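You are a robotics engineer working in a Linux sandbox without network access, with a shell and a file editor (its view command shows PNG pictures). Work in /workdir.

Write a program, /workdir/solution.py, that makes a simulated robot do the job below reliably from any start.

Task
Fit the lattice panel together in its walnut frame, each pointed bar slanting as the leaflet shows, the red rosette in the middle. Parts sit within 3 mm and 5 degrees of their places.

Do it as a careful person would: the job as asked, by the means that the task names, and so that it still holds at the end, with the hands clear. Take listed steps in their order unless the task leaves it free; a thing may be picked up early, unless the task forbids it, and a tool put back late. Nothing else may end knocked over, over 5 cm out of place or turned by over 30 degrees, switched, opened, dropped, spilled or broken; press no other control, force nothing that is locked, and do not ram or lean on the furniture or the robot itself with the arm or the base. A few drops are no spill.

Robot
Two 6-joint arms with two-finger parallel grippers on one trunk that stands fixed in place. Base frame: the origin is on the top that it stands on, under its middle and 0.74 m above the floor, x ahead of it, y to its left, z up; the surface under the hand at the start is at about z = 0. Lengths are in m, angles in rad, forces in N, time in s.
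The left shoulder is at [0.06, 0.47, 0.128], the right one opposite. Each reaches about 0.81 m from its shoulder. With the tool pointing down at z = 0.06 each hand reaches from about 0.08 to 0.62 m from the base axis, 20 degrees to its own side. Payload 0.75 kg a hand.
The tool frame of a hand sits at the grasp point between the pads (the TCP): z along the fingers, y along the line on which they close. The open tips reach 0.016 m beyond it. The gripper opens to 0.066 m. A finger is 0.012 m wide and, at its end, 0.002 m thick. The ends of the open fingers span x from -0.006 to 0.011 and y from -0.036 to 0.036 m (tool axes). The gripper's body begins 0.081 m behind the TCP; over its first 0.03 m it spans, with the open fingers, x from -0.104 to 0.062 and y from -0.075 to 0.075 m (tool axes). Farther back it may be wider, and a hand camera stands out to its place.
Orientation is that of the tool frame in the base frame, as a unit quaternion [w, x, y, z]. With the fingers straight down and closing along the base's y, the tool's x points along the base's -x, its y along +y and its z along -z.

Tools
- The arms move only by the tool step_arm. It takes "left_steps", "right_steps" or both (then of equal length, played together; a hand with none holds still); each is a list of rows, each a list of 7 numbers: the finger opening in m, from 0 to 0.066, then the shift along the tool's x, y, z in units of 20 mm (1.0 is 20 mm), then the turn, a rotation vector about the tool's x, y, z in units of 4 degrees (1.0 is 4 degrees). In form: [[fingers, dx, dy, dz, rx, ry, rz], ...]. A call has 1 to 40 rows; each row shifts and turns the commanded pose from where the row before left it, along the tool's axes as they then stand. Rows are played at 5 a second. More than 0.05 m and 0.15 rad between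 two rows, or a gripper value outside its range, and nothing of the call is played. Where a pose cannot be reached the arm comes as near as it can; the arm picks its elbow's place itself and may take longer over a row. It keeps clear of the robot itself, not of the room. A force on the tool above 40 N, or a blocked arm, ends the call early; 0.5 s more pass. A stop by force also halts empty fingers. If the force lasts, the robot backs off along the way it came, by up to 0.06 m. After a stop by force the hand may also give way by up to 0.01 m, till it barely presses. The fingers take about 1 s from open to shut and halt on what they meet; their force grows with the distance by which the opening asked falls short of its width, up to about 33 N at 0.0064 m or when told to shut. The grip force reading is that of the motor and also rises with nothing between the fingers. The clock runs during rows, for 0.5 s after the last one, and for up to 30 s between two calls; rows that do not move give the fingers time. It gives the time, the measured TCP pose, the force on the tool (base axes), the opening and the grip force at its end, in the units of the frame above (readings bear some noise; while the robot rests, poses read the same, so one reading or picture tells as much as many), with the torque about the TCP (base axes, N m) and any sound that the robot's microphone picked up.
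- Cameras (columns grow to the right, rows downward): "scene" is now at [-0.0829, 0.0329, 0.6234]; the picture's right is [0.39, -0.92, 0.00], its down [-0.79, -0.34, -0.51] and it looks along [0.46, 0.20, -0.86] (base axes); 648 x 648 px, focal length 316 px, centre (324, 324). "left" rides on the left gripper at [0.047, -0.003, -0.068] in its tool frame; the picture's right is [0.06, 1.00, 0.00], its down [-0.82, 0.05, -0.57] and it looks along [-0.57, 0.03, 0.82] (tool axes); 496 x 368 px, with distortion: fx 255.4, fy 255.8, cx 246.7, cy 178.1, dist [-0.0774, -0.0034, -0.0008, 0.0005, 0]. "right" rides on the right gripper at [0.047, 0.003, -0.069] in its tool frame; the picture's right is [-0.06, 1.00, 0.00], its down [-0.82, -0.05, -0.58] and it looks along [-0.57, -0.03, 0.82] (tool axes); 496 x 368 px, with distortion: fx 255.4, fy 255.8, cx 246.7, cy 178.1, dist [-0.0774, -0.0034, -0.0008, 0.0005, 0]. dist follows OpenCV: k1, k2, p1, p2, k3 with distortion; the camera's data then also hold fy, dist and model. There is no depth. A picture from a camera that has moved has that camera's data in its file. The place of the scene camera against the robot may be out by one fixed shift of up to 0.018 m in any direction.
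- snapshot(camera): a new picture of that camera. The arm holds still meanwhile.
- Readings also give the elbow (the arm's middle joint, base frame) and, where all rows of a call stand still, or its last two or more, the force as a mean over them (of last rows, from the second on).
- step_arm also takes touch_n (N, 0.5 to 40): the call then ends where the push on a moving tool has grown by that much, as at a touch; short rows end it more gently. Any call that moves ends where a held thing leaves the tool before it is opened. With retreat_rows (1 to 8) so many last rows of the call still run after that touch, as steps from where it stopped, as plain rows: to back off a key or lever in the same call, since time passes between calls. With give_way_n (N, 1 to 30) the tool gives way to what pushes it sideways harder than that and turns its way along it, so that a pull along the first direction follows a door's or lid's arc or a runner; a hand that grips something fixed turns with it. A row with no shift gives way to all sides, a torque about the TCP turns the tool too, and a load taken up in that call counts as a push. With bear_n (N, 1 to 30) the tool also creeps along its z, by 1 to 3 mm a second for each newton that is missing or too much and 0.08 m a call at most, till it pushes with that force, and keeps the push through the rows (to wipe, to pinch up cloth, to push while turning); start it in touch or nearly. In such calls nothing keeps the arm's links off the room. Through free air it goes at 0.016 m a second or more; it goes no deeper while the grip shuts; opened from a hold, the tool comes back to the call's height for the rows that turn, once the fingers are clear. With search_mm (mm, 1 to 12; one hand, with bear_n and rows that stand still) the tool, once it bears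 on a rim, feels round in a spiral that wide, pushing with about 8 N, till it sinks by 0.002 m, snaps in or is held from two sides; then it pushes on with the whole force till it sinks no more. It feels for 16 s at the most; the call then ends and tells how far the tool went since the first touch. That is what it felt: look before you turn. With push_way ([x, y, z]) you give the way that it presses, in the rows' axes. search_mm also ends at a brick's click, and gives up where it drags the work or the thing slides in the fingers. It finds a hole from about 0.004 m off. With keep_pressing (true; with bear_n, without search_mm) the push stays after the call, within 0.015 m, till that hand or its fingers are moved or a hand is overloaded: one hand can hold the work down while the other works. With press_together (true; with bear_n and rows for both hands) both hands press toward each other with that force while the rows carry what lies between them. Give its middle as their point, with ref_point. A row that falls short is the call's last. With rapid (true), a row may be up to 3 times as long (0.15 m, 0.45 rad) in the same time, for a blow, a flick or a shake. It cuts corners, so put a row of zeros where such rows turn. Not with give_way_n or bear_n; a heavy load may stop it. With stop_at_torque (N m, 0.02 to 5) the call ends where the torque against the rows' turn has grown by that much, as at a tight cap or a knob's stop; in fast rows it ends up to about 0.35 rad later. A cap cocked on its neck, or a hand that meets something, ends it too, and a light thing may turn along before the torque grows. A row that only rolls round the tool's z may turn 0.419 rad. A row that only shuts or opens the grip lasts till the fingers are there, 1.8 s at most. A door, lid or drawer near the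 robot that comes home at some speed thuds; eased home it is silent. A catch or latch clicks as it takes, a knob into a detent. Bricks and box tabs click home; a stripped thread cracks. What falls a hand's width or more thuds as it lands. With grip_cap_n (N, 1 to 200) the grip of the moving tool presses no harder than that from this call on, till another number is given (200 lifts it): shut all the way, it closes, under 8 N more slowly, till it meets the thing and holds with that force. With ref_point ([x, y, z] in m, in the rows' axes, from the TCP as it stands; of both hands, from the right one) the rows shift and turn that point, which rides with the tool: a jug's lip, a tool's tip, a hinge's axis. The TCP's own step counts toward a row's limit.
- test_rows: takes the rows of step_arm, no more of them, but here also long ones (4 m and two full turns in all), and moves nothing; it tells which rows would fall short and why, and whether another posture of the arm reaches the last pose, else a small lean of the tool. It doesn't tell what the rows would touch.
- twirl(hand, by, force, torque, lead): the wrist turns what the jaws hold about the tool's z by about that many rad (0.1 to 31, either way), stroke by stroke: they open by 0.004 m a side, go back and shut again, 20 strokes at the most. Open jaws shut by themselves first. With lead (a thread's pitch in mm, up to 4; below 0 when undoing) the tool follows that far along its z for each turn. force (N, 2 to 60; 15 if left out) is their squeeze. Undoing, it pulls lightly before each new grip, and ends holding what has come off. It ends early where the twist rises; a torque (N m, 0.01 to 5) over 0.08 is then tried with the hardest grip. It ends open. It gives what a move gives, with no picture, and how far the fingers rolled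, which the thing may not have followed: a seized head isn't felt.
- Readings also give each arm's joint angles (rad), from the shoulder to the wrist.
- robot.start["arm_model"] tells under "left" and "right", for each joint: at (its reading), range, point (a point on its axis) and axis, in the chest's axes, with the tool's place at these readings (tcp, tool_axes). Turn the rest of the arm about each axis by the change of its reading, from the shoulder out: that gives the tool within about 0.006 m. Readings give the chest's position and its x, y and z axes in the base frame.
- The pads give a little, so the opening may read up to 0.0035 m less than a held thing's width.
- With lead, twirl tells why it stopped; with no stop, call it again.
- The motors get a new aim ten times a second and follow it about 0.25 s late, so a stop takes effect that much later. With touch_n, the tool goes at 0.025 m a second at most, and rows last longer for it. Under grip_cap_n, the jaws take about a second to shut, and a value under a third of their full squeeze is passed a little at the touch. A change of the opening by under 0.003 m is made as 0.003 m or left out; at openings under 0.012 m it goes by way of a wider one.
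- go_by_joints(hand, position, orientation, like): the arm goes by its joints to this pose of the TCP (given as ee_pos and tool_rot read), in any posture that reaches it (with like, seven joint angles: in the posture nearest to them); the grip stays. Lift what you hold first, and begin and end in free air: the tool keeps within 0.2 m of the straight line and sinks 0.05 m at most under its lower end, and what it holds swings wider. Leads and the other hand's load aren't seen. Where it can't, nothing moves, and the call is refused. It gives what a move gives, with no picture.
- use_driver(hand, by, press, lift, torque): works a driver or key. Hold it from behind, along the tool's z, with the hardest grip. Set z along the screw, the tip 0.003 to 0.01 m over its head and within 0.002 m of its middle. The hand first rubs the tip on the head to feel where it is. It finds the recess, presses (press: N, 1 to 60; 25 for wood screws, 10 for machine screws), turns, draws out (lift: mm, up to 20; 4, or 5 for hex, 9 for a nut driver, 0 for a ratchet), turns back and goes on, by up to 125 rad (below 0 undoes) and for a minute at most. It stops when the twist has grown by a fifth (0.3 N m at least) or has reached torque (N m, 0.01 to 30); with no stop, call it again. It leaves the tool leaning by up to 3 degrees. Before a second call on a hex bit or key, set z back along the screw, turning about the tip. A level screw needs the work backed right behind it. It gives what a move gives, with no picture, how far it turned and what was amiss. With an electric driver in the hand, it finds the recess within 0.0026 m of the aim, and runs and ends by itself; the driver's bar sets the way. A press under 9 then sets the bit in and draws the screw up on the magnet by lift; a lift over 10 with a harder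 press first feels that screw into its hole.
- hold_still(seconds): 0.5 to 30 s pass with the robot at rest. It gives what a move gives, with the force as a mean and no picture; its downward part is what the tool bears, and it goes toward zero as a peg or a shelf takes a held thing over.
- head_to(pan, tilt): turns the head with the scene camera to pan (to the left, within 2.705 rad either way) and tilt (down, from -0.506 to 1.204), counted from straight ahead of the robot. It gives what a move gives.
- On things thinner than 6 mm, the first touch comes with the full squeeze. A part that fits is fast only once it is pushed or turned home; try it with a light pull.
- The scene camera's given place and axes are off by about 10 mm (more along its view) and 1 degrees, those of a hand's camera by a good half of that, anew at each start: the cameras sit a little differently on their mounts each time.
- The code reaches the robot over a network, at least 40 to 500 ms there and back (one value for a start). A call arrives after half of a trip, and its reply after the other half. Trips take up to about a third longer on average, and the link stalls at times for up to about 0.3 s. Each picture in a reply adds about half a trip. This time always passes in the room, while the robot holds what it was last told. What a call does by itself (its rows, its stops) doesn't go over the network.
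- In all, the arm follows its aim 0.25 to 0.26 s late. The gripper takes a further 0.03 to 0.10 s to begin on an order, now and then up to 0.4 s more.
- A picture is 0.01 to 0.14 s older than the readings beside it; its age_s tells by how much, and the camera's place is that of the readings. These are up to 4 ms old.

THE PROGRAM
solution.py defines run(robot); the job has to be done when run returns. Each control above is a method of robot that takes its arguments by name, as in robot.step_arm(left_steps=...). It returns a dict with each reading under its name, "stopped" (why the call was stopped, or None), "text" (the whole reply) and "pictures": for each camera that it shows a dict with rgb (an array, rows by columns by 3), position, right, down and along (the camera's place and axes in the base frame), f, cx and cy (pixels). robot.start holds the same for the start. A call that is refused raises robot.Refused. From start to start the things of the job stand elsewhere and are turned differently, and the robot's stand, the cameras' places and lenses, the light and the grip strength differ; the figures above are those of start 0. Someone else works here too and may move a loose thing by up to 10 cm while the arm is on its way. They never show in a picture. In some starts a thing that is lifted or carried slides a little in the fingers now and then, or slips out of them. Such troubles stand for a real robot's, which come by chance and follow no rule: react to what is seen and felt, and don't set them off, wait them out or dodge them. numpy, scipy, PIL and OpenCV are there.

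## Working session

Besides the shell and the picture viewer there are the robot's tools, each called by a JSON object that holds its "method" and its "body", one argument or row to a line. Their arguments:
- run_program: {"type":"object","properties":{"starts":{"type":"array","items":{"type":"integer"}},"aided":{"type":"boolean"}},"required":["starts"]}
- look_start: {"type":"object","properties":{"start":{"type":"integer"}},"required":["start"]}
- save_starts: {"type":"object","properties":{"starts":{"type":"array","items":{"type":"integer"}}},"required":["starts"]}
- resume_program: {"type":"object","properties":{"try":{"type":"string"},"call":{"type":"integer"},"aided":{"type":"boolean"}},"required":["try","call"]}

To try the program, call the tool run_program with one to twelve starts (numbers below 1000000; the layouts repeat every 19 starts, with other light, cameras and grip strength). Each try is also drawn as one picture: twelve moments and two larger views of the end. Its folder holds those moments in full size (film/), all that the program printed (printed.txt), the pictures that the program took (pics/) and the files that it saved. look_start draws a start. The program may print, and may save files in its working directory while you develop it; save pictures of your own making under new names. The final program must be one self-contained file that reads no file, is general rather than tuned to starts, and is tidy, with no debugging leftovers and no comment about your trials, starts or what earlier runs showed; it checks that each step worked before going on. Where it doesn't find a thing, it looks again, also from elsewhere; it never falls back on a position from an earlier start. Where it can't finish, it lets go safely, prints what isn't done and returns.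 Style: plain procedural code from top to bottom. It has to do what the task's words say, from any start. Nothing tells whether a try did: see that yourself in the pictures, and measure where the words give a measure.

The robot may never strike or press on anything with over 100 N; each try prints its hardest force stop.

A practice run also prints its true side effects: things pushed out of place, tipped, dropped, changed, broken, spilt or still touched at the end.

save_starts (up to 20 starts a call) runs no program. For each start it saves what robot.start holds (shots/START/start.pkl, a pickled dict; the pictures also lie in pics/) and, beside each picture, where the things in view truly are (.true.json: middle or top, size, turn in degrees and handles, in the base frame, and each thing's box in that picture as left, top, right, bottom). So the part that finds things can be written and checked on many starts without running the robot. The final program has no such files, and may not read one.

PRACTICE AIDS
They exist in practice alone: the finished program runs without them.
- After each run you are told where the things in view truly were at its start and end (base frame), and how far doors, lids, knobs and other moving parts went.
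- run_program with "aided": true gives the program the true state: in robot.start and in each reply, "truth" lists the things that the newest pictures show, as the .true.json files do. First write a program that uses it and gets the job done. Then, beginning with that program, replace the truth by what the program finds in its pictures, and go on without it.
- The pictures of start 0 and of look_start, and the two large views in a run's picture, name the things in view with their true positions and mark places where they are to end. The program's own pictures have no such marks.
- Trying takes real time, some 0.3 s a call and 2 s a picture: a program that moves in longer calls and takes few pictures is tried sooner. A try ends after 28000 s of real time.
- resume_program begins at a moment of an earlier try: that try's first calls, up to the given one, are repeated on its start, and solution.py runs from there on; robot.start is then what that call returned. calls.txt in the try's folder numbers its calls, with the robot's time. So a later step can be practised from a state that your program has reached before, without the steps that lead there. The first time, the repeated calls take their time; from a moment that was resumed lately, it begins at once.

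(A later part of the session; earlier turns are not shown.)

{"method": "run_program", "body": {
  "starts": [0,3,16],
  "aided": true
}}

```text
start 0: the program ran to its end; ended at 188 s after 145 calls; force stops 7, the hardest at 50 N; side effects: none; picture: runs/006_start0/film.png
truly, at the start (base frame, m): walnut lattice frame middle [0.337, 0.203, 0.011], turned 101.0 degrees; notched maple strip middle [0.216, 0.636, 0.009], turned -163.0 degrees; notched maple strip middle [0.366, 0.378, 0.009], turned 13.0 degrees; notched maple strip middle [0.545, 0.456, 0.009], turned 14.0 degrees; notched maple strip middle [0.314, 0.429, 0.009], turned 2.0 degrees; pointed oak bar middle [0.141, -0.193, 0.009], turned 133.0 degrees; pointed oak bar middle [0.151, 0.085, 0.009], turned -89.0 degrees; pointed oak bar middle [0.199, -0.065, 0.009], turned 5.0 degrees; pointed oak bar middle [0.328, -0.265, 0.009], turned 171.0 degrees; pointed oak bar middle [0.143, 0.194, 0.009], turned -141.0 degrees; pointed oak bar middle [0.331, 0.003, 0.009], turned 83.0 degrees; pointed oak bar middle [0.441, -0.239, 0.009], turned -169.0 degrees; pointed oak bar middle [0.452, -0.001, 0.009], turned -28.0 degrees; red rosette middle [0.223, 0.516, 0.013], turned -49.0 degrees; checkered strip middle [0.306, -0.43, 0.009], turned 90.0 degrees; checkered strip middle [0.3, -0.488, 0.009], turned -90.0 degrees
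truly, at the end (base frame, m): walnut lattice frame middle [0.309, 0.171, 0.011], turned 101.0 degrees; notched maple strip middle [0.366, 0.378, 0.009], turned 13.0 degrees; notched maple strip middle [0.545, 0.456, 0.009], turned 14.0 degrees; notched maple strip middle [0.314, 0.429, 0.009], turned 2.0 degrees; pointed oak bar middle [0.141, -0.193, 0.009], turned 133.0 degrees; pointed oak bar middle [0.151, 0.085, 0.009], turned -89.0 degrees; pointed oak bar middle [0.199, -0.065, 0.009], turned 5.0 degrees; pointed oak bar middle [0.328, -0.265, 0.009], turned 171.0 degrees; pointed oak bar middle [0.143, 0.199, 0.009], turned -142.0 degrees; pointed oak bar middle [0.331, 0.003, 0.009], turned 83.0 degrees; pointed oak bar middle [0.441, -0.239, 0.009], turned -169.0 degrees; pointed oak bar middle [0.452, -0.001, 0.009], turned -28.0 degrees; checkered strip middle [0.3, -0.488, 0.009], turned -90.0 degrees; checkered strip middle [0.306, -0.43, 0.009], turned 90.0 degrees; checkered strip middle [0.306, -0.546, 0.009], turned -90.0 degrees; checkered strip middle [0.305, -0.372, 0.009], turned -90.0 degrees
truth': [{'name': 'walnut lattice frame', 'centre': [0.309, 0.171, 0.011], 'size': [0.216, 0.216, 0.022], 'yaw': 101.0, 'tilt': 0, 'foot_top_z': [0.0, 0.022]}, {'name': 'notched maple strip', 'centre': [0.211, 0.637, 0.009], 'size': [0.193, 0.008, 0.018], 'yaw': -164.0, 'tilt': 0, 'foot_top_z': [0.0, 0.018]}, {'name': 'notched maple strip', 'centre': [0.366, 0.378, 0.009], 'size': [0.193, 0.008, 0.018], 'yaw': 13.0, 'tilt': 180, 'foot_top_z': [0.0, 0.018]}, {'name': 'notched maple strip', 'centre': [0.545, 0.456, 0.009], 'size': [0.193, 0.008, 0.018], 'yaw': 14.0, 'tilt': 0, 'foot_top_z': [0.0, 0.018]}, {'name': 'notched maple strip', 'centre': [0.314, 0.429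, 0.009], 'size': [0.193, 0.008, 0.018], 'yaw': 2.0, 'tilt': 180, 'foot_top_z': [0.0, 0.018]}, {'name': 'pointed oak bar', 'centre': [0.141, -0.193, 0.009], 'size': [0.078, 0.008, 0.018], 'yaw': 133.0, 'tilt': 0, 'foot_top_z': [0.0, 0.018]}, {'name': 'pointed oak bar', 'centre': [0.151, 0.085, 0.009], 'size': [0.078, 0.008, 0.018], 'yaw': -89.0, 'tilt': 0, 'foot_top_z': [0.0, 0.018]}, {'name': 'pointed oak bar', 'centre': [0.199, -0.065, 0.009], 'size': [0.078, 0.008, 0.018], 'yaw': 5.0, 'tilt': 0, 'foot_top_z': [0.0, 0.018]}, {'name': 'pointed oak bar', 'centre': [0.328, -0.265, 0.009], 'size': [0.078, 0.008, 0.018], 'yaw': 171.0, 'tilt': 0, 'foot_top_z': [0.0, 0.018]}, {'name': 'pointed oak bar', 'centre': [0.143, 0.199, 0.009], 'size': [0.078, 0.008, 0.018], 'yaw': -142.0, 'tilt': 0, 'foot_top_z': [0.0, 0.018]}, {'name': 'pointed oak bar', 'centre': [0.331, 0.003, 0.009], 'size': [0.078, 0.008, 0.018], 'yaw': 83.0, 'tilt': 0, 'foot_top_z': [0.0, 0.018]}, {'name': 'pointed oak bar', 'centre': [0.441, -0.239, 0.009], 'size': [0.078, 0.008, 0.018], 'yaw': -169.0, 'tilt': 0, 'foot_top_z': [0.0, 0.018]}, {'name': 'pointed oak bar', 'centre': [0.452, -0.001, 0.009], 'size': [0.078, 0.008, 0.018], 'yaw': -28.0, 'tilt': 0, 'foot_top_z': [0.0, 0.018]}, {'name': 'red rosette', 'centre': [0.223, 0.516, 0.013], 'size': [0.055, 0.055, 0.026], 'yaw': -49.0, 'tilt': 0, 'foot_top_z': [0.0, 0.026]}, {'name': 'checkered strip', 'centre': [0.3, -0.488, 0.009], 'size': [0.024, 0.192, 0.018], 'yaw': -90.0, 'tilt': 0, 'foot_top_z': [0.0, 0.018]}, {'name': 'checkered strip', 'centre': [0.306, -0.43, 0.009], 'size': [0.024, 0.192, 0.018], 'yaw': 90.0, 'tilt': 0, 'foot_top_z': [0.0, 0.018]}], 'pictures': {}}
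  t=186 note None ['stops so far: 8, the hardest at 50 N']
  t=188 note None ['stops so far: 8, the hardest at 50 N']

start 3: the program ran to its end; ended at 150 s after 106 calls; force stops 0; side effects: none; picture: runs/006_start3/film.png
truly, at the start (base frame, m): walnut lattice frame middle [0.347, -0.002, 0.011], turned -94.0 degrees; notched maple strip middle [0.359, 0.209, 0.009], turned 0.0 degrees; notched maple strip middle [0.355, 0.245, 0.009], turned 7.0 degrees; notched maple strip middle [0.138, 0.027, 0.009], turned -79.0 degrees; notched maple strip middle [0.35, 0.163, 0.009], turned -13.0 degrees; pointed oak bar middle [0.26, -0.198, 0.009], turned -47.0 degrees; pointed oak bar middle [0.052, -0.233, 0.009], turned -47.0 degrees; pointed oak bar middle [0.461, -0.362, 0.009], turned -174.0 degrees; pointed oak bar middle [0.354, -0.303, 0.009], turned -127.0 degrees; pointed oak bar middle [0.257, -0.294, 0.009], turned -119.0 degrees; pointed oak bar middle [0.349, -0.205, 0.009], turned 64.0 degrees; pointed oak bar middle [0.444, -0.247, 0.009], turned 123.0 degrees; pointed oak bar middle [0.21, -0.413, 0.009], turned 30.0 degrees; red rosette middle [0.341, 0.403, 0.013], turned -39.0 degrees; red caul middle [0.305, -0.465, 0.015], turned -90.0 degrees; checkered strip middle [0.305, -0.522, 0.009], turned -90.0 degrees
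truly, at the end (base frame, m): walnut lattice frame middle [0.346, 0.013, 0.011], turned -95.0 degrees; notched maple strip middle [0.359, 0.209, 0.009], turned 0.0 degrees; notched maple strip middle [0.352, 0.245, 0.009], turned 7.0 degrees; notched maple strip middle [0.138, 0.027, 0.009], turned -79.0 degrees; notched maple strip middle [0.35, 0.163, 0.009], turned -13.0 degrees; pointed oak bar middle [0.26, -0.198, 0.009], turned -47.0 degrees; pointed oak bar middle [0.052, -0.233, 0.009], turned -47.0 degrees; pointed oak bar middle [0.461, -0.362, 0.009], turned -174.0 degrees; pointed oak bar middle [0.354, -0.303, 0.009], turned -127.0 degrees; pointed oak bar middle [0.257, -0.294, 0.009], turned -119.0 degrees; pointed oak bar middle [0.349, -0.205, 0.009], turned 64.0 degrees; pointed oak bar middle [0.444, -0.247, 0.009], turned 123.0 degrees; pointed oak bar middle [0.21, -0.413, 0.009], turned 30.0 degrees; red rosette middle [0.341, 0.403, 0.013], turned -39.0 degrees; red caul middle [0.305, -0.465, 0.015], turned -90.0 degrees; checkered strip middle [0.305, -0.522, 0.009], turned -90.0 degrees
 short by 0.631 m and 0.0 rad; no clear posture reaches the last pose from here)", 'truth': [{'name': 'walnut lattice frame', 'centre': [0.346, 0.013, 0.011], 'size': [0.216, 0.216, 0.022], 'yaw': -95.0, 'tilt': 0, 'foot_top_z': [0.0, 0.022]}, {'name': 'notched maple strip', 'centre': [0.359, 0.209, 0.009], 'size': [0.193, 0.008, 0.018], 'yaw': 0.0, 'tilt': 0, 'foot_top_z': [0.0, 0.018]}, {'name': 'notched maple strip', 'centre': [0.352, 0.245, 0.009], 'size': [0.193, 0.008, 0.018], 'yaw': 7.0, 'tilt': 180, 'foot_top_z': [0.0, 0.018]}, {'name': 'notched maple strip', 'centre': [0.138, 0.027, 0.009], 'size': [0.193, 0.008, 0.018], 'yaw': -79.0, 'tilt': 0, 'foot_top_z':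 [0.0, 0.018]}, {'name': 'notched maple strip', 'centre': [0.35, 0.163, 0.009], 'size': [0.193, 0.008, 0.018], 'yaw': -13.0, 'tilt': 180, 'foot_top_z': [0.0, 0.018]}, {'name': 'pointed oak bar', 'centre': [0.26, -0.198, 0.009], 'size': [0.078, 0.008, 0.018], 'yaw': -47.0, 'tilt': 0, 'foot_top_z': [0.0, 0.018]}, {'name': 'pointed oak bar', 'centre': [0.052, -0.233, 0.009], 'size': [0.078, 0.008, 0.018], 'yaw': -47.0, 'tilt': 0, 'foot_top_z': [0.0, 0.018]}, {'name': 'pointed oak bar', 'centre': [0.461, -0.362, 0.009], 'size': [0.078, 0.008, 0.018], 'yaw': -174.0, 'tilt': 0, 'foot_top_z': [0.0, 0.018]}, {'name': 'pointed oak bar', 'centre': [0.354, -0.303, 0.009], 'size': [0.078, 0.008, 0.018], 'yaw': -127.0, 'tilt': 0, 'foot_top_z': [0.0, 0.018]}, {'name': 'pointed oak bar', 'centre': [0.257, -0.294, 0.009], 'size': [0.078, 0.008, 0.018], 'yaw': -119.0, 'tilt': 0, 'foot_top_z': [0.0, 0.018]}, {'name': 'pointed oak bar', 'centre': [0.349, -0.205, 0.009], 'size': [0.078, 0.008, 0.018], 'yaw': 64.0, 'tilt': 0, 'foot_top_z': [0.0, 0.018]}, {'name': 'pointed oak bar', 'centre': [0.444, -0.247, 0.009], 'size': [0.078, 0.008, 0.018], 'yaw': 123.0, 'tilt': 0, 'foot_top_z': [0.0, 0.018]}, {'name': 'pointed oak bar', 'centre': [0.21, -0.413, 0.009], 'size': [0.078, 0.008, 0.018], 'yaw': 30.0, 'tilt': 0, 'foot_top_z': [0.0, 0.018]}, {'name': 'red rosette', 'centre': [0.341, 0.403, 0.013], 'size': [0.055, 0.055, 0.026], 'yaw': -39.0, 'tilt': 0, 'foot_top_z': [0.0, 0.026]}, {'name': 'red caul', 'centre': [0.305, -0.465, 0.015], 'size': [0.016, 0.192, 0.03], 'yaw': -90.0, 'tilt': 0, 'foot_top_z': [0.0, 0.03]}, {'name': 'checkered strip', 'centre': [0.305, -0.522, 0.009], 'size': [0.024, 0.192, 0.018], 'yaw': -90.0, 'tilt': 0, 'foot_top_z': [0.0, 0.018]}], 'pictures': {}}
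  t=150 note None ['stops so far: 1']

start 16: the program ran to its end; ended at 205 s after 151 calls; force stops 0; side effects: none; picture: runs/006_start16/film.png
truly, at the start (base frame, m): walnut lattice frame middle [0.365, 0.039, 0.011], turned 170.0 degrees; notched maple strip middle [0.302, 0.202, 0.009], turned 8.0 degrees; notched maple strip middle [0.458, 0.288, 0.009], turned 16.0 degrees; notched maple strip middle [0.368, 0.399, 0.009], turned -3.0 degrees; notched maple strip middle [0.337, 0.344, 0.009], turned -3.0 degrees; pointed oak bar middle [0.139, -0.258, 0.009], turned 43.0 degrees; pointed oak bar middle [0.424, -0.317, 0.009], turned -121.0 degrees; pointed oak bar middle [0.186, 0.028, 0.009], turned -108.0 degrees; pointed oak bar middle [0.297, -0.214, 0.009], turned 6.0 degrees; pointed oak bar middle [0.247, -0.165, 0.009], turned 177.0 degrees; pointed oak bar middle [0.359, -0.156, 0.009], turned -140.0 degrees; pointed oak bar middle [0.127, -0.024, 0.009], turned 55.0 degrees; pointed oak bar middle [0.317, -0.281, 0.009], turned 34.0 degrees; red rosette middle [0.167, 0.333, 0.013], turned 64.0 degrees; leaflet middle [0.607, 0.026, 0.133], turned -90.0 degrees; red caul middle [0.305, -0.415, 0.015], turned -90.0 degrees
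truly, at the end (base frame, m): walnut lattice frame middle [0.366, 0.054, 0.011], turned 168.0 degrees; notched maple strip middle [0.302, 0.202, 0.009], turned 8.0 degrees; notched maple strip middle [0.458, 0.288, 0.009], turned 16.0 degrees; notched maple strip middle [0.368, 0.399, 0.009], turned -3.0 degrees; notched maple strip middle [0.321, -0.234, 0.012], turned -36.0 degrees; pointed oak bar middle [0.139, -0.258, 0.009], turned 43.0 degrees; pointed oak bar middle [0.424, -0.317, 0.009], turned -121.0 degrees; pointed oak bar middle [0.184, 0.031, 0.009], turned -107.0 degrees; pointed oak bar middle [0.297, -0.231, 0.004], turned 12.0 degrees; pointed oak bar middle [0.247, -0.165, 0.009], turned 177.0 degrees; pointed oak bar middle [0.359, -0.156, 0.009], turned -140.0 degrees; pointed oak bar middle [0.127, -0.024, 0.009], turned 55.0 degrees; pointed oak bar middle [0.315, -0.28, 0.009], turned 37.0 degrees; red rosette middle [0.167, 0.333, 0.013], turned 64.0 degrees; checkered strip middle [0.305, -0.472, 0.009], turned -90.0 degrees; red caul middle [0.305, -0.415, 0.015], turned -90.0 degrees
short by 0.582 m and 0.0 rad; no clear posture reaches the last pose from here)", 'truth': [{'name': 'walnut lattice frame', 'centre': [0.366, 0.054, 0.011], 'size': [0.216, 0.216, 0.022], 'yaw': 168.0, 'tilt': 0, 'foot_top_z': [0.0, 0.022]}, {'name': 'notched maple strip', 'centre': [0.302, 0.202, 0.009], 'size': [0.193, 0.008, 0.018], 'yaw': 8.0, 'tilt': 0, 'foot_top_z': [0.0, 0.018]}, {'name': 'notched maple strip', 'centre': [0.458, 0.288, 0.009], 'size': [0.193, 0.008, 0.018], 'yaw': 16.0, 'tilt': 180, 'foot_top_z': [0.0, 0.018]}, {'name': 'notched maple strip', 'centre': [0.368, 0.399, 0.009], 'size': [0.193, 0.008, 0.018], 'yaw': -3.0, 'tilt': 0, 'foot_top_z':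 [0.0, 0.018]}, {'name': 'notched maple strip', 'centre': [0.321, -0.234, 0.012], 'size': [0.193, 0.008, 0.018], 'yaw': -36.0, 'tilt': 93, 'foot_top_z': [0.001, 0.023]}, {'name': 'pointed oak bar', 'centre': [0.139, -0.258, 0.009], 'size': [0.078, 0.008, 0.018], 'yaw': 43.0, 'tilt': 0, 'foot_top_z': [0.0, 0.018]}, {'name': 'pointed oak bar', 'centre': [0.424, -0.317, 0.009], 'size': [0.078, 0.008, 0.018], 'yaw': -121.0, 'tilt': 0, 'foot_top_z': [0.0, 0.018]}, {'name': 'pointed oak bar', 'centre': [0.184, 0.031, 0.009], 'size': [0.078, 0.008, 0.018], 'yaw': -107.0, 'tilt': 0, 'foot_top_z': [0.0, 0.018]}, {'name': 'pointed oak bar', 'centre': [0.297, -0.231, 0.004], 'size': [0.078, 0.008, 0.018], 'yaw': 12.0, 'tilt': 90, 'foot_top_z': [0.0, 0.008]}, {'name': 'pointed oak bar', 'centre': [0.247, -0.165, 0.009], 'size': [0.078, 0.008, 0.018], 'yaw': 177.0, 'tilt': 0, 'foot_top_z': [0.0, 0.018]}, {'name': 'pointed oak bar', 'centre': [0.359, -0.156, 0.009], 'size': [0.078, 0.008, 0.018], 'yaw': -140.0, 'tilt': 0, 'foot_top_z': [0.0, 0.018]}, {'name': 'pointed oak bar', 'centre': [0.127, -0.024, 0.009], 'size': [0.078, 0.008, 0.018], 'yaw': 55.0, 'tilt': 0, 'foot_top_z': [0.0, 0.018]}, {'name': 'pointed oak bar', 'centre': [0.315, -0.28, 0.009], 'size': [0.078, 0.008, 0.018], 'yaw': 37.0, 'tilt': 0, 'foot_top_z': [0.0, 0.018]}, {'name': 'red rosette', 'centre': [0.167, 0.333, 0.013], 'size': [0.055, 0.055, 0.026], 'yaw': 64.0, 'tilt': 0, 'foot_top_z': [0.0, 0.026]}, {'name': 'checkered strip', 'centre': [0.305, -0.472, 0.009], 'size': [0.024, 0.192, 0.018], 'yaw': -90.0, 'tilt': 0, 'foot_top_z': [0.0, 0.018]}, {'name': 'red caul', 'centre': [0.305, -0.415, 0.015], 'size': [0.016, 0.192, 0.03], 'yaw': -90.0, 'tilt': 0, 'foot_top_z': [0.0, 0.03]}], 'pictures': {}}
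  t=205 note None ['stops so far: 1']
```

```bash
cd /workdir && for s in 0 3 16; do echo == $s; grep -v "stops so far" runs/006_start$s/printed.txt | cut -c1-260 | awk '/^res/{skip=1} /^t /{skip=0} !skip'; done; grep -A14 "^res" runs/006_start0/printed.txt; grep STOP runs/006_start*/printed.txt | cut -c1-400
```

```text
== 0
  t=38 note None ["right hand out of reach, approached as far as the arm can: row 3 (row 3: the arm would meet the robot's body; short by 0.003 m and 0.017 rad)"]
left 6 dq [ 0.1 -0.1  0.2  0.8 -1.9 -0.5] mount [ 1.  -2.1  1.3  0.5  0.3  0.2] sd [ 3.1  2.5  3.3  0.8  3.4 10.8  0.6  0.6  0.9  1.   5.7  8.2]
right 6 dq [-0.9 -0.1 -0.2  1.5  0.5 -2. ] mount [ 5.8  0.  -3.3 -0.7  0.2 -0. ] sd [ 1.6  4.8  9.1  1.2  7.1 10.8  0.8  1.3  1.7  1.8  5.8  8.1]
t 45.9 frame [341.4 200.6] 10.882789103859558 [{'name': 'walnut lattice frame', 'centre': [0.337, 0.203, 0.011], 'size': [0.216, 0.216, 0.022], 'yaw': 101.0, 'tilt': 0, 'foot_top_z': [0.0, 0.022]}] [array([[ 0.8,  1. , -0.7],
       [-0.8, -0.1, -1. ],
       [-0.5,  0.7,  0.4]], dtype=float32), array([[ 0.5,  0.6, -0.5],
       [-0.7, -0.1, -0.9],
       [-0.5,  0.9,  0.5]], dtype=float32), array([[ 0.5,  0.8, -0.7],
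       [-0.8, -0.1, -1. ],
       [-0.6,  0.9,  0.6]], dtype=float32)]
[('strip', 9), ('strip', 10), ('strip', 7), ('strip', 12), ('bar', 4), ('bar', 4), ('bar', 2), ('bar', 4), ('bar', 2), ('bar', 4), ('bar', 5), ('bar', 8), ('rosette', 8)]
locate bar [0.96] [ 1.2 -0.3 -0.1  0.   0.   2. ] support 0.96 met 70
hover err [-0.4  0.3 -0.2 -0.2  0.3  0.6]
hover err [ 0.8 -0.7  0.2 -0.3 -0.1  0.3]
locate bar [0.96] [-0.5 -0.1 -0.1  0.   0.   0.2] support 0.99 met 94
down err [ 0.5  1.5 -1.   0.3 -0.1  0. ]
down err [-0.1 -0.2  0.6  0.2  0.1  0.1]
width 0.0067 33.2 [ 0.2 -1.1  1.9 -0.1  0.   0.1]
held [-0.2  0.9 -0.   0.2  0.4 -0.5] in tool [ 2.8  0.1 10.2  0.1 -0.6  0.4] support 0.76 met 75 sd [1.1 0.5 2.2 3.2 3.7 0.6] 0.0067
show q [ 1.   0.2  2.   1.3  0.4 -1.6]
show q [ 1.   0.2  2.   1.3  0.4 -1.6]
show q [ 1.   0.1  2.1  1.3  0.5 -1.7]
press 0 [-0.1  0.3 -0.3  0.1  0.  -0. ] [0.8, -1.8, 3.8] [-0.08, 0.04, -0.03]
press 1 [-0.1  0.3 -0.3  0.1  0.  -0. ] [1.2, -1.7, 6.4] [-0.05, 0.13, -0.05]
press 2 [-0.1  0.3 -0.3  0.   0.  -0. ] [1.5, 1.2, 6.7] [-0.05, 0.12, -0.05]
press 3 [-0.1  0.3 -0.5  0.   0.  -0. ] [0.9, 0.6, 8.4] [0.07, 0.07, -0.08]
press 4 [-0.1  0.2 -0.5  0.   0.  -0. ] [0.2, 1.6, 13.0] [0.04, 0.15, -0.05]
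press 6 [-0.4 -0.2 -0.5 -0.1 -0.   0.1] [-0.7, 4.0, 18.4] [0.27, -0.02, -0.04]
press 8 [-0.3 -0.6 -0.9 -0.2 -0.   0.1] [-2.7, 5.2, 23.4] [0.3, -0.04, 0.02]
press 10 [-0.1 -0.9 -1.7 -0.4 -0.1  0.1] [-2.7, 6.3, 25.2] [0.19, 0.12, 0.01]
locate lower [0.84] [ 4.1  0.3 -0.   0.   0.   1.3] support 0.99 met 129
hover err [-1.1  0.3  1.   0.5  0.  -0. ]
hover err [ 0.6  0.3  1.6  0.3 -0.2 -0. ]
locate lower [0.91] [-0.7 -0.2  0.   0.   0.  -0. ] support 0.99 met 139
down err [-0.7 -1.  -1.1 -0.  -0.1  0.3]
down err [ 0.4 -1.2 -0.9 -0.4  0.2  0.2]
width 0.0067 32.8 [ 0.8 -1.3 -1.2 -0.4  0.2  0.3]
held [ 0.9 -0.9 -0.7 -0.2  0.5 -0.8] in tool [-50.9  -0.4  14.2   0.1  -0.2   0.4] support 0.86 met 118 sd [2.8 0.8 2.4 4.9 1.6 0.2] 0.0067
show q [ 0.9  0.3  1.9  1.2  0.5 -1.6]
show q [ 0.9  0.3  1.9  1.2  0.5 -1.6]
show q [ 0.9  0.2  1.9  1.2  0.6 -1.7]
press 0 [-0.4 -0.8  0.6 -0.1  0.2  0. ] [2.5, 4.3, -1.8] [0.04, -0.12, -0.04]
press 1 [-0.2 -0.9  0.1 -0.  -0.2  0.1] [4.0, 2.3, 2.3] [-0.1, 0.2, 0.06]
press 2 [-0.1 -1.  -0.3 -0.   0.   0.3] [-2.6, -6.5, 20.5] [0.01, -0.11, -0.06]
press 3 [-0.1 -1.  -0.4 -0.1 -0.  -0. ] [-2.0, -7.7, 22.4] [-0.01, 0.04, 0.12]
press 4 [-0.1 -0.8 -0.5 -0.1 -0.1 -0. ] [-1.8, -5.7, 26.3] [-0.21, 0.19, -0.04]
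press 6 [ 0.2 -0.7 -2.1 -0.1 -0.2  0. ] [-1.9, -7.1, 28.2] [-0.26, 0.2, 0.0]
press 8 [ 0.7 -0.2 -3.5 -0.1 -0.2  0. ] [-2.6, -7.3, 29.1] [-0.25, 0.19, -0.05]
press 10 [ 0.9  0.2 -6.1  0.1 -0.3  0.1] [-0.5, -6.2, 27.4] [-0.21, 0.16, -0.12]
push 84 [ 0.8 72.  -8.1  1.1 -0.5  1. ] frame [0. 0. 0. 0. 0. 0.] 0.00 [-2.3, 0.9, 0.8]
push 87 [ 0.7 72.1 -8.1  1.8 -1.1  1.4] frame [0. 0. 0. 0. 0. 0.] 0.00 [-4.8, -7.7, 31.6]
push 90 [ 0.8 73.3 -8.4  2.1 -1.2  1.4] frame [0. 0. 0. 0. 0. 0.] 0.00 [-2.0, 2.0, -0.8]
push 93 [ 0.5 74.3 -8.3  2.4 -1.2  1.3] frame [ 0.  0. -0. -0.  0. -0.] 0.00 [-2.0, 0.7, 0.9]
push 96 [-3.3 80.8 -8.1  2.4 -1.6  0.9] frame [ 0.  0.  0.  0.  0. -0.] 0.00 [-1.5, 1.2, 0.2]
push 99 [-3.6 81.6 -8.4  2.5 -1.8  0.7] frame [-0.   9.4 -0.7  0.   0.   1.1] 0.00 [-0.8, 1.1, 3.0]
push 102 [ -3.8 119.8  12.2  -2.4   0.8  -1.1] frame [-0.   9.4  0.   0.   0.   1.1] 0.00 [1.6, -0.3, 2.0]
push 105 [ -2.7 120.   12.4  -2.4   1.1  -0.7] frame [-0.   9.4  0.   0.   0.   1.1] 0.00 [1.5, -0.7, -2.7]
push 108 [ -3.7 120.7  11.5  -2.3   1.   -0.5] frame [-0.   9.4  0.   0.   0.   1.1] 0.00 [3.9, -4.1, -2.9]
push 111 [ -3.7 123.5  11.4  -2.3   1.   -0.6] frame [-0.   9.4  0.   0.   0.   1.1] 0.00 [4.7, -4.0, -1.8]
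{'stopped': None, 'text': "left hand would fall short: row 2 (row 2: the arm would meet the robot's body; short by 0.599 m and 0.0 rad; no clear posture reaches the last pose from here)", 'left hand would fall short': "row 2 (row 2: the arm would meet the robo
== 3
left 7 dq [ 0.1 -0.2  0.   1.  -0.8 -1.1] mount [ -3.    0.8 -17.9   0.1  -0.4  -0.2] sd [ 1.2  2.2  3.2  0.8  3.4 10.3  0.6  0.8  1.1  1.1  5.8  8.2]
right 7 dq [-0.8 -0.2 -0.2  0.8  2.1  2.9] mount [ 0.8  2.4  3.3  0.2 -0.   0. ] sd [ 1.2  2.1  3.1  0.8  3.3 10.3  0.6  0.8  1.   1.   5.7  8.1]
t 61.3 frame [345.8  -5. ] -4.216493441550759 [{'name': 'walnut lattice frame', 'centre': [0.347, -0.002, 0.011], 'size': [0.216, 0.216, 0.022], 'yaw': -94.0, 'tilt': 0, 'foot_top_z': [0.0, 0.022]}] [array([[ 1. ,  1. , -1. ],
       [-1. , -0.1, -1.1],
       [-0.7,  1. ,  1. ]], dtype=float32), array([[ 1. ,  1.1, -0.9],
       [-0.6, -0.1, -1.2],
       [-0.2,  0.9,  0.6]], dtype=float32), array([[ 0.8,  1. , -0.8],
       [-1.1, -0.1, -1.1],
       [-0.8,  1.1,  0.9]], dtype=float32)]
[('strip', 1), ('strip', 5), ('strip', 5), ('strip', 4), ('bar', 4), ('bar', 2), ('bar', 3), ('bar', 7), ('bar', 5), ('bar', 4), ('bar', 3), ('bar', 3), ('rosette', 5)]
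locate upper [0.91] [3.2 0.6 0.  0.  0.  1.3] support 0.99 met 196
hover err [-1.5 -1.1  0.5 -0.2  0.  -0.2]
hover err [-0.2  0.   0.8 -0.   0.  -0.1]
locate upper [0.95] [ 0.3  0.1 -0.2  0.   0.   0. ] support 0.99 met 107
down err [ 0.1  0.9 -0.5  0.3  0.  -0.5]
down err [ 0.9 -0.2  1.1 -0.1 -0.3  0.1]
width 0.0069 33.4 [ 0.9 -0.1  0.9 -0.1 -0.3  0.1]
held [-0.4 -0.6 -0.4 -0.5  0.1 -0.1] in tool [-52.9   0.5  11.3  -0.4  -0.4   0. ] support 0.93 met 89 sd [1.1 0.6 4.7 3.4 2.6 0.4] 0.0069
show q [ 0.9  0.3  1.9  1.2  0.5 -1.6]
show q [ 0.9  0.3  1.9  1.2  0.5 -1.6]
show q [ 0.9  0.2  1.9  1.2  0.6 -1.7]
press 0 [ 0.2 -0.5 -0.6 -0.1 -0.1  0.2] [0.2, 2.4, 3.8] [0.09, -0.13, -0.04]
press 1 [ 0.2 -0.9 -1.2 -0.1 -0.1  0.2] [1.5, -0.1, 2.9] [0.13, -0.09, 0.03]
press 2 [ 0.4 -1.3 -1.6 -0.4 -0.2  0.2] [1.4, -0.6, 5.4] [0.14, -0.13, 0.16]
press 3 [ 0.4 -1.4 -1.7 -0.4 -0.2  0.1] [0.9, -1.0, 9.2] [0.15, 0.05, 0.18]
press 4 [ 0.4 -1.4 -1.7 -0.4 -0.2  0.1] [-0.5, 3.4, 9.4] [0.03, 0.02, -0.01]
press 6 [ 0.4 -1.5 -1.7 -0.4 -0.2  0.1] [-2.5, 4.3, 15.3] [0.07, 0.19, -0.02]
press 8 [ 0.5 -1.6 -1.8 -0.4 -0.2  0.1] [-1.8, 3.1, 19.2] [0.18, 0.35, -0.05]
press 10 [ 0.7 -1.8 -1.8 -0.5 -0.3  0.1] [-4.2, 4.6, 24.1] [0.2, 0.35, -0.05]
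push 84 [ 0.1 84.2  0.7  0.  -0.   0. ] frame [-0.1 -0.  -0.2 -0.1 -0.1 -0. ] 0.96 [4.3, -8.3, -1.8]
push 87 [-0.7 86.6  0.8  0.  -0.   0.1] frame [ 0.  -0.  -0.5 -0.1 -0.1 -0.1] 0.93 [3.6, -7.4, -2.2]
push 90 [ 0.3 88.5 -1.   0.2 -0.1  0.2] frame [-0.1  0.5 -0.4 -0.1 -0.1 -0.1] 0.94 [4.2, -8.1, -2.0]
push 93 [ 0.4 90.5 -1.9  0.4 -0.3  0.4] frame [-0.3  2.  -0.4 -0.1 -0.1 -0.3] 0.94 [5.2, -8.8, -1.2]
push 96 [ 0.7 92.7 -2.7  0.5 -0.3  0.4] frame [-0.4  3.8 -0.3 -0.1 -0.1 -0.4] 0.96 [4.5, -9.0, 0.0]
push 99 [ 1.2 95.2 -3.4  0.5 -0.4  0.4] frame [-0.7  5.8 -0.3 -0.1 -0.1 -0.6] 0.95 [4.2, -8.4, 0.4]
push 102 [ 1.1 97.7 -3.9  0.6 -0.3  0.4] frame [-0.9  7.9 -0.4 -0.1 -0.1 -0.8] 0.93 [4.3, -8.4, -0.6]
push 105 [ 1.1 99.8 -4.3  0.7 -0.4  0.4] frame [-1.1  9.7 -0.3 -0.1 -0.1 -1. ] 0.96 [3.6, -8.2, -0.2]
push 108 [  1.3 102.5  -4.6   0.8  -0.5   0.4] frame [-1.3 12.1 -0.5 -0.1 -0.1 -1.2] 0.97 [3.5, -9.5, 0.9]
push 111 [  1.4 106.   -4.9   0.8  -0.5   0.5] frame [-1.8 15.2 -0.6 -0.1 -0.1 -1.5] 0.97 [3.7, -8.2, 0.3]
{'stopped': None, 'text': "left hand would fall short: row 2 (row 2: the arm would meet the robot's body; short by 0.631 m and 0.0 rad; no clear posture reaches the last pose from here)", 'left hand would fall short': "row 2 (row 2: the arm would meet the robo
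== 16
left 7 dq [ 0.2  0.  -0.3 -1.1  1.4  1.2] mount [ 9.3 -5.6 -1.5 -0.1  0.1 -0.1] sd [ 1.3  2.1  2.7  0.8  3.  10.2  0.6  0.7  0.9  1.   5.7  8.1]
right 7 dq [-0.9 -0.2 -0.2  2.8  0.9 -0.9] mount [-3.4 -5.1 -9.2 -0.2 -0.1 -0. ] sd [ 1.   2.3  3.8  0.9  3.9 10.2  0.7  0.9  1.2  1.1  5.7  8. ]
t 61.5 frame [362.8  40.9] -10.241421764741125 [{'name': 'walnut lattice frame', 'centre': [0.365, 0.039, 0.011], 'size': [0.216, 0.216, 0.022], 'yaw': 170.0, 'tilt': 0, 'foot_top_z': [0.0, 0.022]}] [array([[ 0.9,  1. , -0.8],
       [-0.7, -0. , -1.1],
       [-0.6,  0.9,  0.6]], dtype=float32), array([[ 0.8,  0.8, -1. ],
       [-0.4, -0.1, -1.1],
       [-0.1,  0.9,  0.6]], dtype=float32), array([[ 0.7,  0.9, -0.6],
       [-0.9, -0.1, -0.9],
       [-0.5,  1. ,  0.6]], dtype=float32)]
[('strip', 3), ('strip', 4), ('strip', 2), ('strip', 3), ('bar', 4), ('bar', 2), ('bar', 1), ('bar', 2), ('bar', 4), ('bar', 3), ('bar', 2), ('bar', 3), ('rosette', 3)]
locate bar [0.95] [-0.5  0.7 -0.2  0.   0.  -0.1] support 0.98 met 76
hover err [-1.6  1.7 -2.1  0.1  0.5  0.2]
hover err [ 0.8  1.7 -0.2  0.4 -0.1 -0. ]
locate bar [0.97] [-0.2 -0.4  0.1  0.   0.   0.4] support 0.91 met 65
down err [-0.6  0.8 -2.3  0.3  0.1  0.2]
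down err [ 0.4 -1.8  2.7 -0.3 -0.2 -0.2]
width 0.0066 32.7 [ 1.1 -2.3  2.9 -0.4 -0.4 -0.1]
held [-0.1  1.5 -1.4  0.4  0.5  0.9] in tool [ 1.5  0.4 10.5 -0.1 -0.7 -0.8] support 0.70 met 50 sd [1.4 0.6 3.8 3.5 6.2 1.1] 0.0066
show q [ 1.   0.2  2.   1.2  0.4 -1.6]
show q [ 1.   0.2  2.   1.2  0.4 -1.6]
show q [ 1.   0.1  2.1  1.3  0.5 -1.6]
press 0 [-1.3 -0.4 -0.3  0.  -0.   0.2] [0.2, 0.0, 2.4] [-0.01, 0.04, -0.01]
press 1 [-1.9  0.2 -2.2 -0.1  0.1 -0. ] [0.7, -3.2, 4.5] [-0.01, 0.01, 0.05]
press 2 [-2.1  0.7 -2.   0.2  0.2 -0. ] [-2.2, 7.2, 0.4] [-0.08, -0.08, -0.02]
press 3 [-1.7 -1.6 -2.2 -0.4  0.1  0. ] [-1.1, -0.5, 1.5] [0.06, -0.05, 0.05]
press 4 [-1.6 -1.7 -2.3 -0.4 -0.1 -0.2] [-0.6, 2.3, 4.3] [-0.24, 0.09, 0.06]
press 6 [-1.4 -1.7 -2.3 -0.5  0.1 -0.2] [-0.4, 0.9, 9.2] [0.07, 0.06, -0.06]
press 8 [-1.3 -1.8 -2.4 -0.5  0.1 -0.2] [-0.7, -1.8, 11.2] [0.13, 0.13, -0.08]
press 10 [-1.2 -2.  -2.5 -0.7 -0.1 -0.2] [-0.6, -1.2, 14.8] [0.16, 0.17, -0.11]
locate upper [0.95] [ 0.3  0.1  0.1  0.   0.  -0.4] support 0.98 met 199
hover err [-1.2  1.1 -0.3  0.1  0.  -0.4]
hover err [-1.1  0.7 -1.2  0.2  0.4 -0.1]
locate upper [0.91] [-0.9 -0.2 -0.   0.   0.  -0. ] support 0.91 met 107
down err [-0.7  0.4  0.2  0.1  0.2 -0. ]
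down err [-0.7  0.4  0.2  0.1  0.2 -0. ]
width 0.0066 33.0 [-0.3  0.3  2.1 -0.1 -0.  -0. ]
held [ 2.1  0.  -0.2  1.5  0.5  0.2] in tool [-49.1   0.2  10.1   1.5  -0.6  -0.1] support 0.88 met 146 sd [0.7 0.4 3.3 2.4 1.9 0.3] 0.0066
show q [ 0.9  0.3  1.9  1.2  0.5 -1.6]
show q [ 0.9  0.3  1.9  1.2  0.5 -1.6]
show q [ 0.9  0.2  1.9  1.2  0.6 -1.6]
press 0 [ 0.5 -0.1  0.5 -0.2 -0.4  0. ] [4.9, -3.6, -1.0] [-0.04, 0.04, 0.09]
press 1 [ 0.2  0.8  1.2 -0.2 -0.3  0. ] [2.4, -2.1, -0.7] [0.01, 0.05, 0.09]
press 2 [-0.5  1.2 -1.7 -0.  -0.   0.1] [-1.0, -2.0, 9.8] [0.11, 0.1, 0.01]
press 3 [-0.5  1.2 -1.7 -0.  -0.   0.1] [-3.4, -0.6, 10.7] [0.06, 0.08, 0.02]
press 4 [-0.5  1.2 -1.8 -0.  -0.   0.1] [-2.3, 1.4, 15.1] [0.1, 0.15, 0.02]
press 6 [-0.5  1.2 -1.9 -0.1 -0.   0.1] [-5.8, 3.0, 23.6] [0.18, 0.22, 0.0]
press 8 [-0.5  1.3 -1.9 -0.1 -0.1  0.1] [-9.4, 4.7, 30.5] [0.24, 0.35, -0.01]
press 10 [-0.5  1.3 -2.  -0.1 -0.1  0.1] [-9.4, 5.7, 35.4] [0.22, 0.39, 0.02]
push 84 [-1.3 83.3  0.5  0.4 -0.2 -0.1] frame [ 1.2  0.9  0.4  0.  -0.1  0.5] 0.42 [6.2, -7.1, -2.3]
push 87 [ 0.3 87.5  0.2 -0.2 -0.1  0. ] frame [ 0.7  1.   0.6  0.  -0.1  0.4] 0.43 [3.7, -5.2, -1.8]
push 90 [ 0.4 88.6  0.2  0.6  0.1  0.1] frame [ 1.4  0.8  0.2  0.  -0.   0.2] 0.38 [4.4, -6.0, -0.9]
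push 93 [ 1.1 90.8 -0.6  0.6 -0.   0. ] frame [ 1.6  3.   0.2  0.  -0.   0.4] 0.39 [5.1, -8.4, -1.4]
push 96 [ 2.2 94.1 -1.5  0.3  0.1  0.1] frame [1.2 5.7 0.1 0.  0.  0.2] 0.44 [1.2, -4.9, -2.0]
push 99 [ 1.7 94.3 -1.4  0.6 -0.2  0.5] frame [ 0.9  5.8  0.1  0.  -0.   0.1] 0.44 [3.2, -8.3, 0.7]
push 102 [ 1.3 97.4 -1.9  0.7 -0.1  0.4] frame [-2.2  8.3  0.9  0.  -0.3 -0.4] 0.46 [5.1, -7.6, -0.6]
push 105 [  1.4 100.   -2.4   0.8  -0.    0.4] frame [-1.6 10.6  0.8  0.  -0.2 -0.6] 0.45 [3.9, -8.5, -0.1]
push 108 [  1.2 102.9  -2.9   0.8  -0.2   0.5] frame [-0.4 12.8  0.3  0.  -0.  -1.2] 0.46 [3.8, -7.5, 1.0]
push 111 [  0.9 105.7  -3.4   0.7  -0.4   0.3] frame [-3.5 15.3  1.3  0.  -0.3 -1.4] 0.48 [5.1, -7.9, 0.5]
{'stopped': None, 'text': "left hand would fall short: row 2 (row 2: the arm would meet the robot's body; short by 0.582 m and 0.0 rad; no clear posture reaches the last pose from here)", 'left hand would fall short': "row 2 (row 2: the arm would meet the robo
res [[ 0.   0.1  0.3 -0.2  0.6 -0.3]
 [-0.1  0.2 -1.  -0.1 -0.5  0.6]
 [ 0.7 -0.   1.2 -0.2 -0.2  0.1]
 [-0.  -0.4 -0.2  0.5  0.3  0.1]
 [-0.2 -0.6  0.2  0.1 -0.2 -0.2]
 [-0.1  0.8  0.1  0.  -0.2 -0.5]
 [ 0.5 -0.8  0.4  0.3 -0.1  0.1]
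 [-0.4  0.   0.2 -0.2  0.3  0.1]
 [-0.4  0.6  0.9  0.3 -0.1 -0.3]
 [ 0.6 -0.1 -0.1  0.7  0.4  0.1]
 [-0.8 -0.2 -1.1  0.1  0.6  0. ]
 [ 0.1 -0.  -0.1 -0.3  0.5  0.1]]
t 45.9 frame [341.4 200.6] 10.882789103859558 [{'name': 'walnut lattice frame', 'centre': [0.337, 0.203, 0.011], 'size': [0.216, 0.216, 0.022], 'yaw': 101.0, 'tilt': 0, 'foot_top_z': [0.0, 0.022]}] [array([[ 0.8,  1. , -0.7],
       [-0.8, -0.1, -1. ],
       [-0.5,  0.7,  0.4]], dtype=float32), array([[ 0.5,  0.6, -0.5],
runs/006_start0/printed.txt:  t=140 STOP stopped in row 6 (left hand): the arm was blocked (hand on the other arm); the commanded pose is now the measured one ['stops so far: 1', 'stopped in row 6 (left hand): the arm was blocked (hand on the other arm); the commanded pose is now the measured one']
runs/006_start0/printed.txt:  t=171 STOP stopped in row 1 (left hand): the force on the tool passed its limit at 50 N (the readings are from after the stop); the commanded pose is now the measured one ['stops so far: 2, the hardest at 50 N', 'stopped in row 1 (left hand): the force on the tool passed its limit at 50 N (the readings are from after the stop); the commanded pose is now the measured o
runs/006_start0/printed.txt:  t=172 STOP stopped in row 1 (left hand): the force on the tool passed its limit at 44 N (the readings are from after the stop); the commanded pose is now the measured one ['stops so far: 3, the hardest at 50 N', 'stopped in row 1 (left hand): the force on the tool passed its limit at 44 N (the readings are from after the stop); the commanded pose is now the measured o
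runs/006_start0/printed.txt:  t=174 STOP stopped in row 1 (left hand): the force on the tool passed its limit at 48 N (the readings are from after the stop); the commanded pose is now the measured one ['stops so far: 4, the hardest at 50 N', 'stopped in row 1 (left hand): the force on the tool passed its limit at 48 N (the readings are from after the stop); the commanded pose is now the measured o
runs/006_start0/printed.txt:  t=176 STOP stopped in row 2 (left hand): the force on the tool passed its limit at 46 N (the readings are from after the stop); the commanded pose is now the measured one ['stops so far: 5, the hardest at 50 N', 'stopped in row 2 (left hand): the force on the tool passed its limit at 46 N (the readings are from after the stop); the commanded pose is now the measured o
runs/006_start0/printed.txt:  t=177 STOP stopped in row 2 (left hand): the force on the tool passed its limit at 41 N (the readings are from after the stop); the commanded pose is now the measured one ['stops so far: 6, the hardest at 50 N', 'stopped in row 2 (left hand): the force on the tool passed its limit at 41 N (the readings are from after the stop); the commanded pose is now the measured o
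runs/006_start0/printed.txt:  t=178 STOP stopped in row 2 (left hand): the force on the tool passed its limit at 42 N (the readings are from after the stop); the commanded pose is now the measured one ['stops so far: 7, the hardest at 50 N', 'stopped in row 2 (left hand): the force on the tool passed its limit at 42 N (the readings are from after the stop); the commanded pose is now the measured o
runs/006_start0/printed.txt:  t=184 STOP stopped in row 5 (left hand): the force on the tool passed its limit at 40 N (the readings are from after the stop); the commanded pose is now the measured one ['stops so far: 8, the hardest at 50 N', 'stopped in row 5 (left hand): the force on the tool passed its limit at 40 N (the readings are from after the stop); the commanded pose is now the measured o
runs/006_start16/printed.txt:  t=157 STOP stopped in row 6 (right hand): the arm was blocked; the commanded pose is now the measured one ['stops so far: 1', 'stopped in row 6 (right hand): the arm was blocked; the commanded pose is now the measured one']
runs/006_start16/printed.txt:  t=160 STOP stopped in row 7 (left hand): the held thing left the tool; the commanded pose is now the measured one ['heard: thud', 'stops so far: 1', 'stopped in row 7 (left hand): the held thing left the tool; the commanded pose is now the measured one']
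runs/006_start3/printed.txt:  t=98 STOP stopped in row 6 (left hand): the arm was blocked (hand on the other arm); the commanded pose is now the measured one ['stops so far: 1', 'stopped in row 6 (left hand): the arm was blocked (hand on the other arm); the commanded pose is now the measured one']
```

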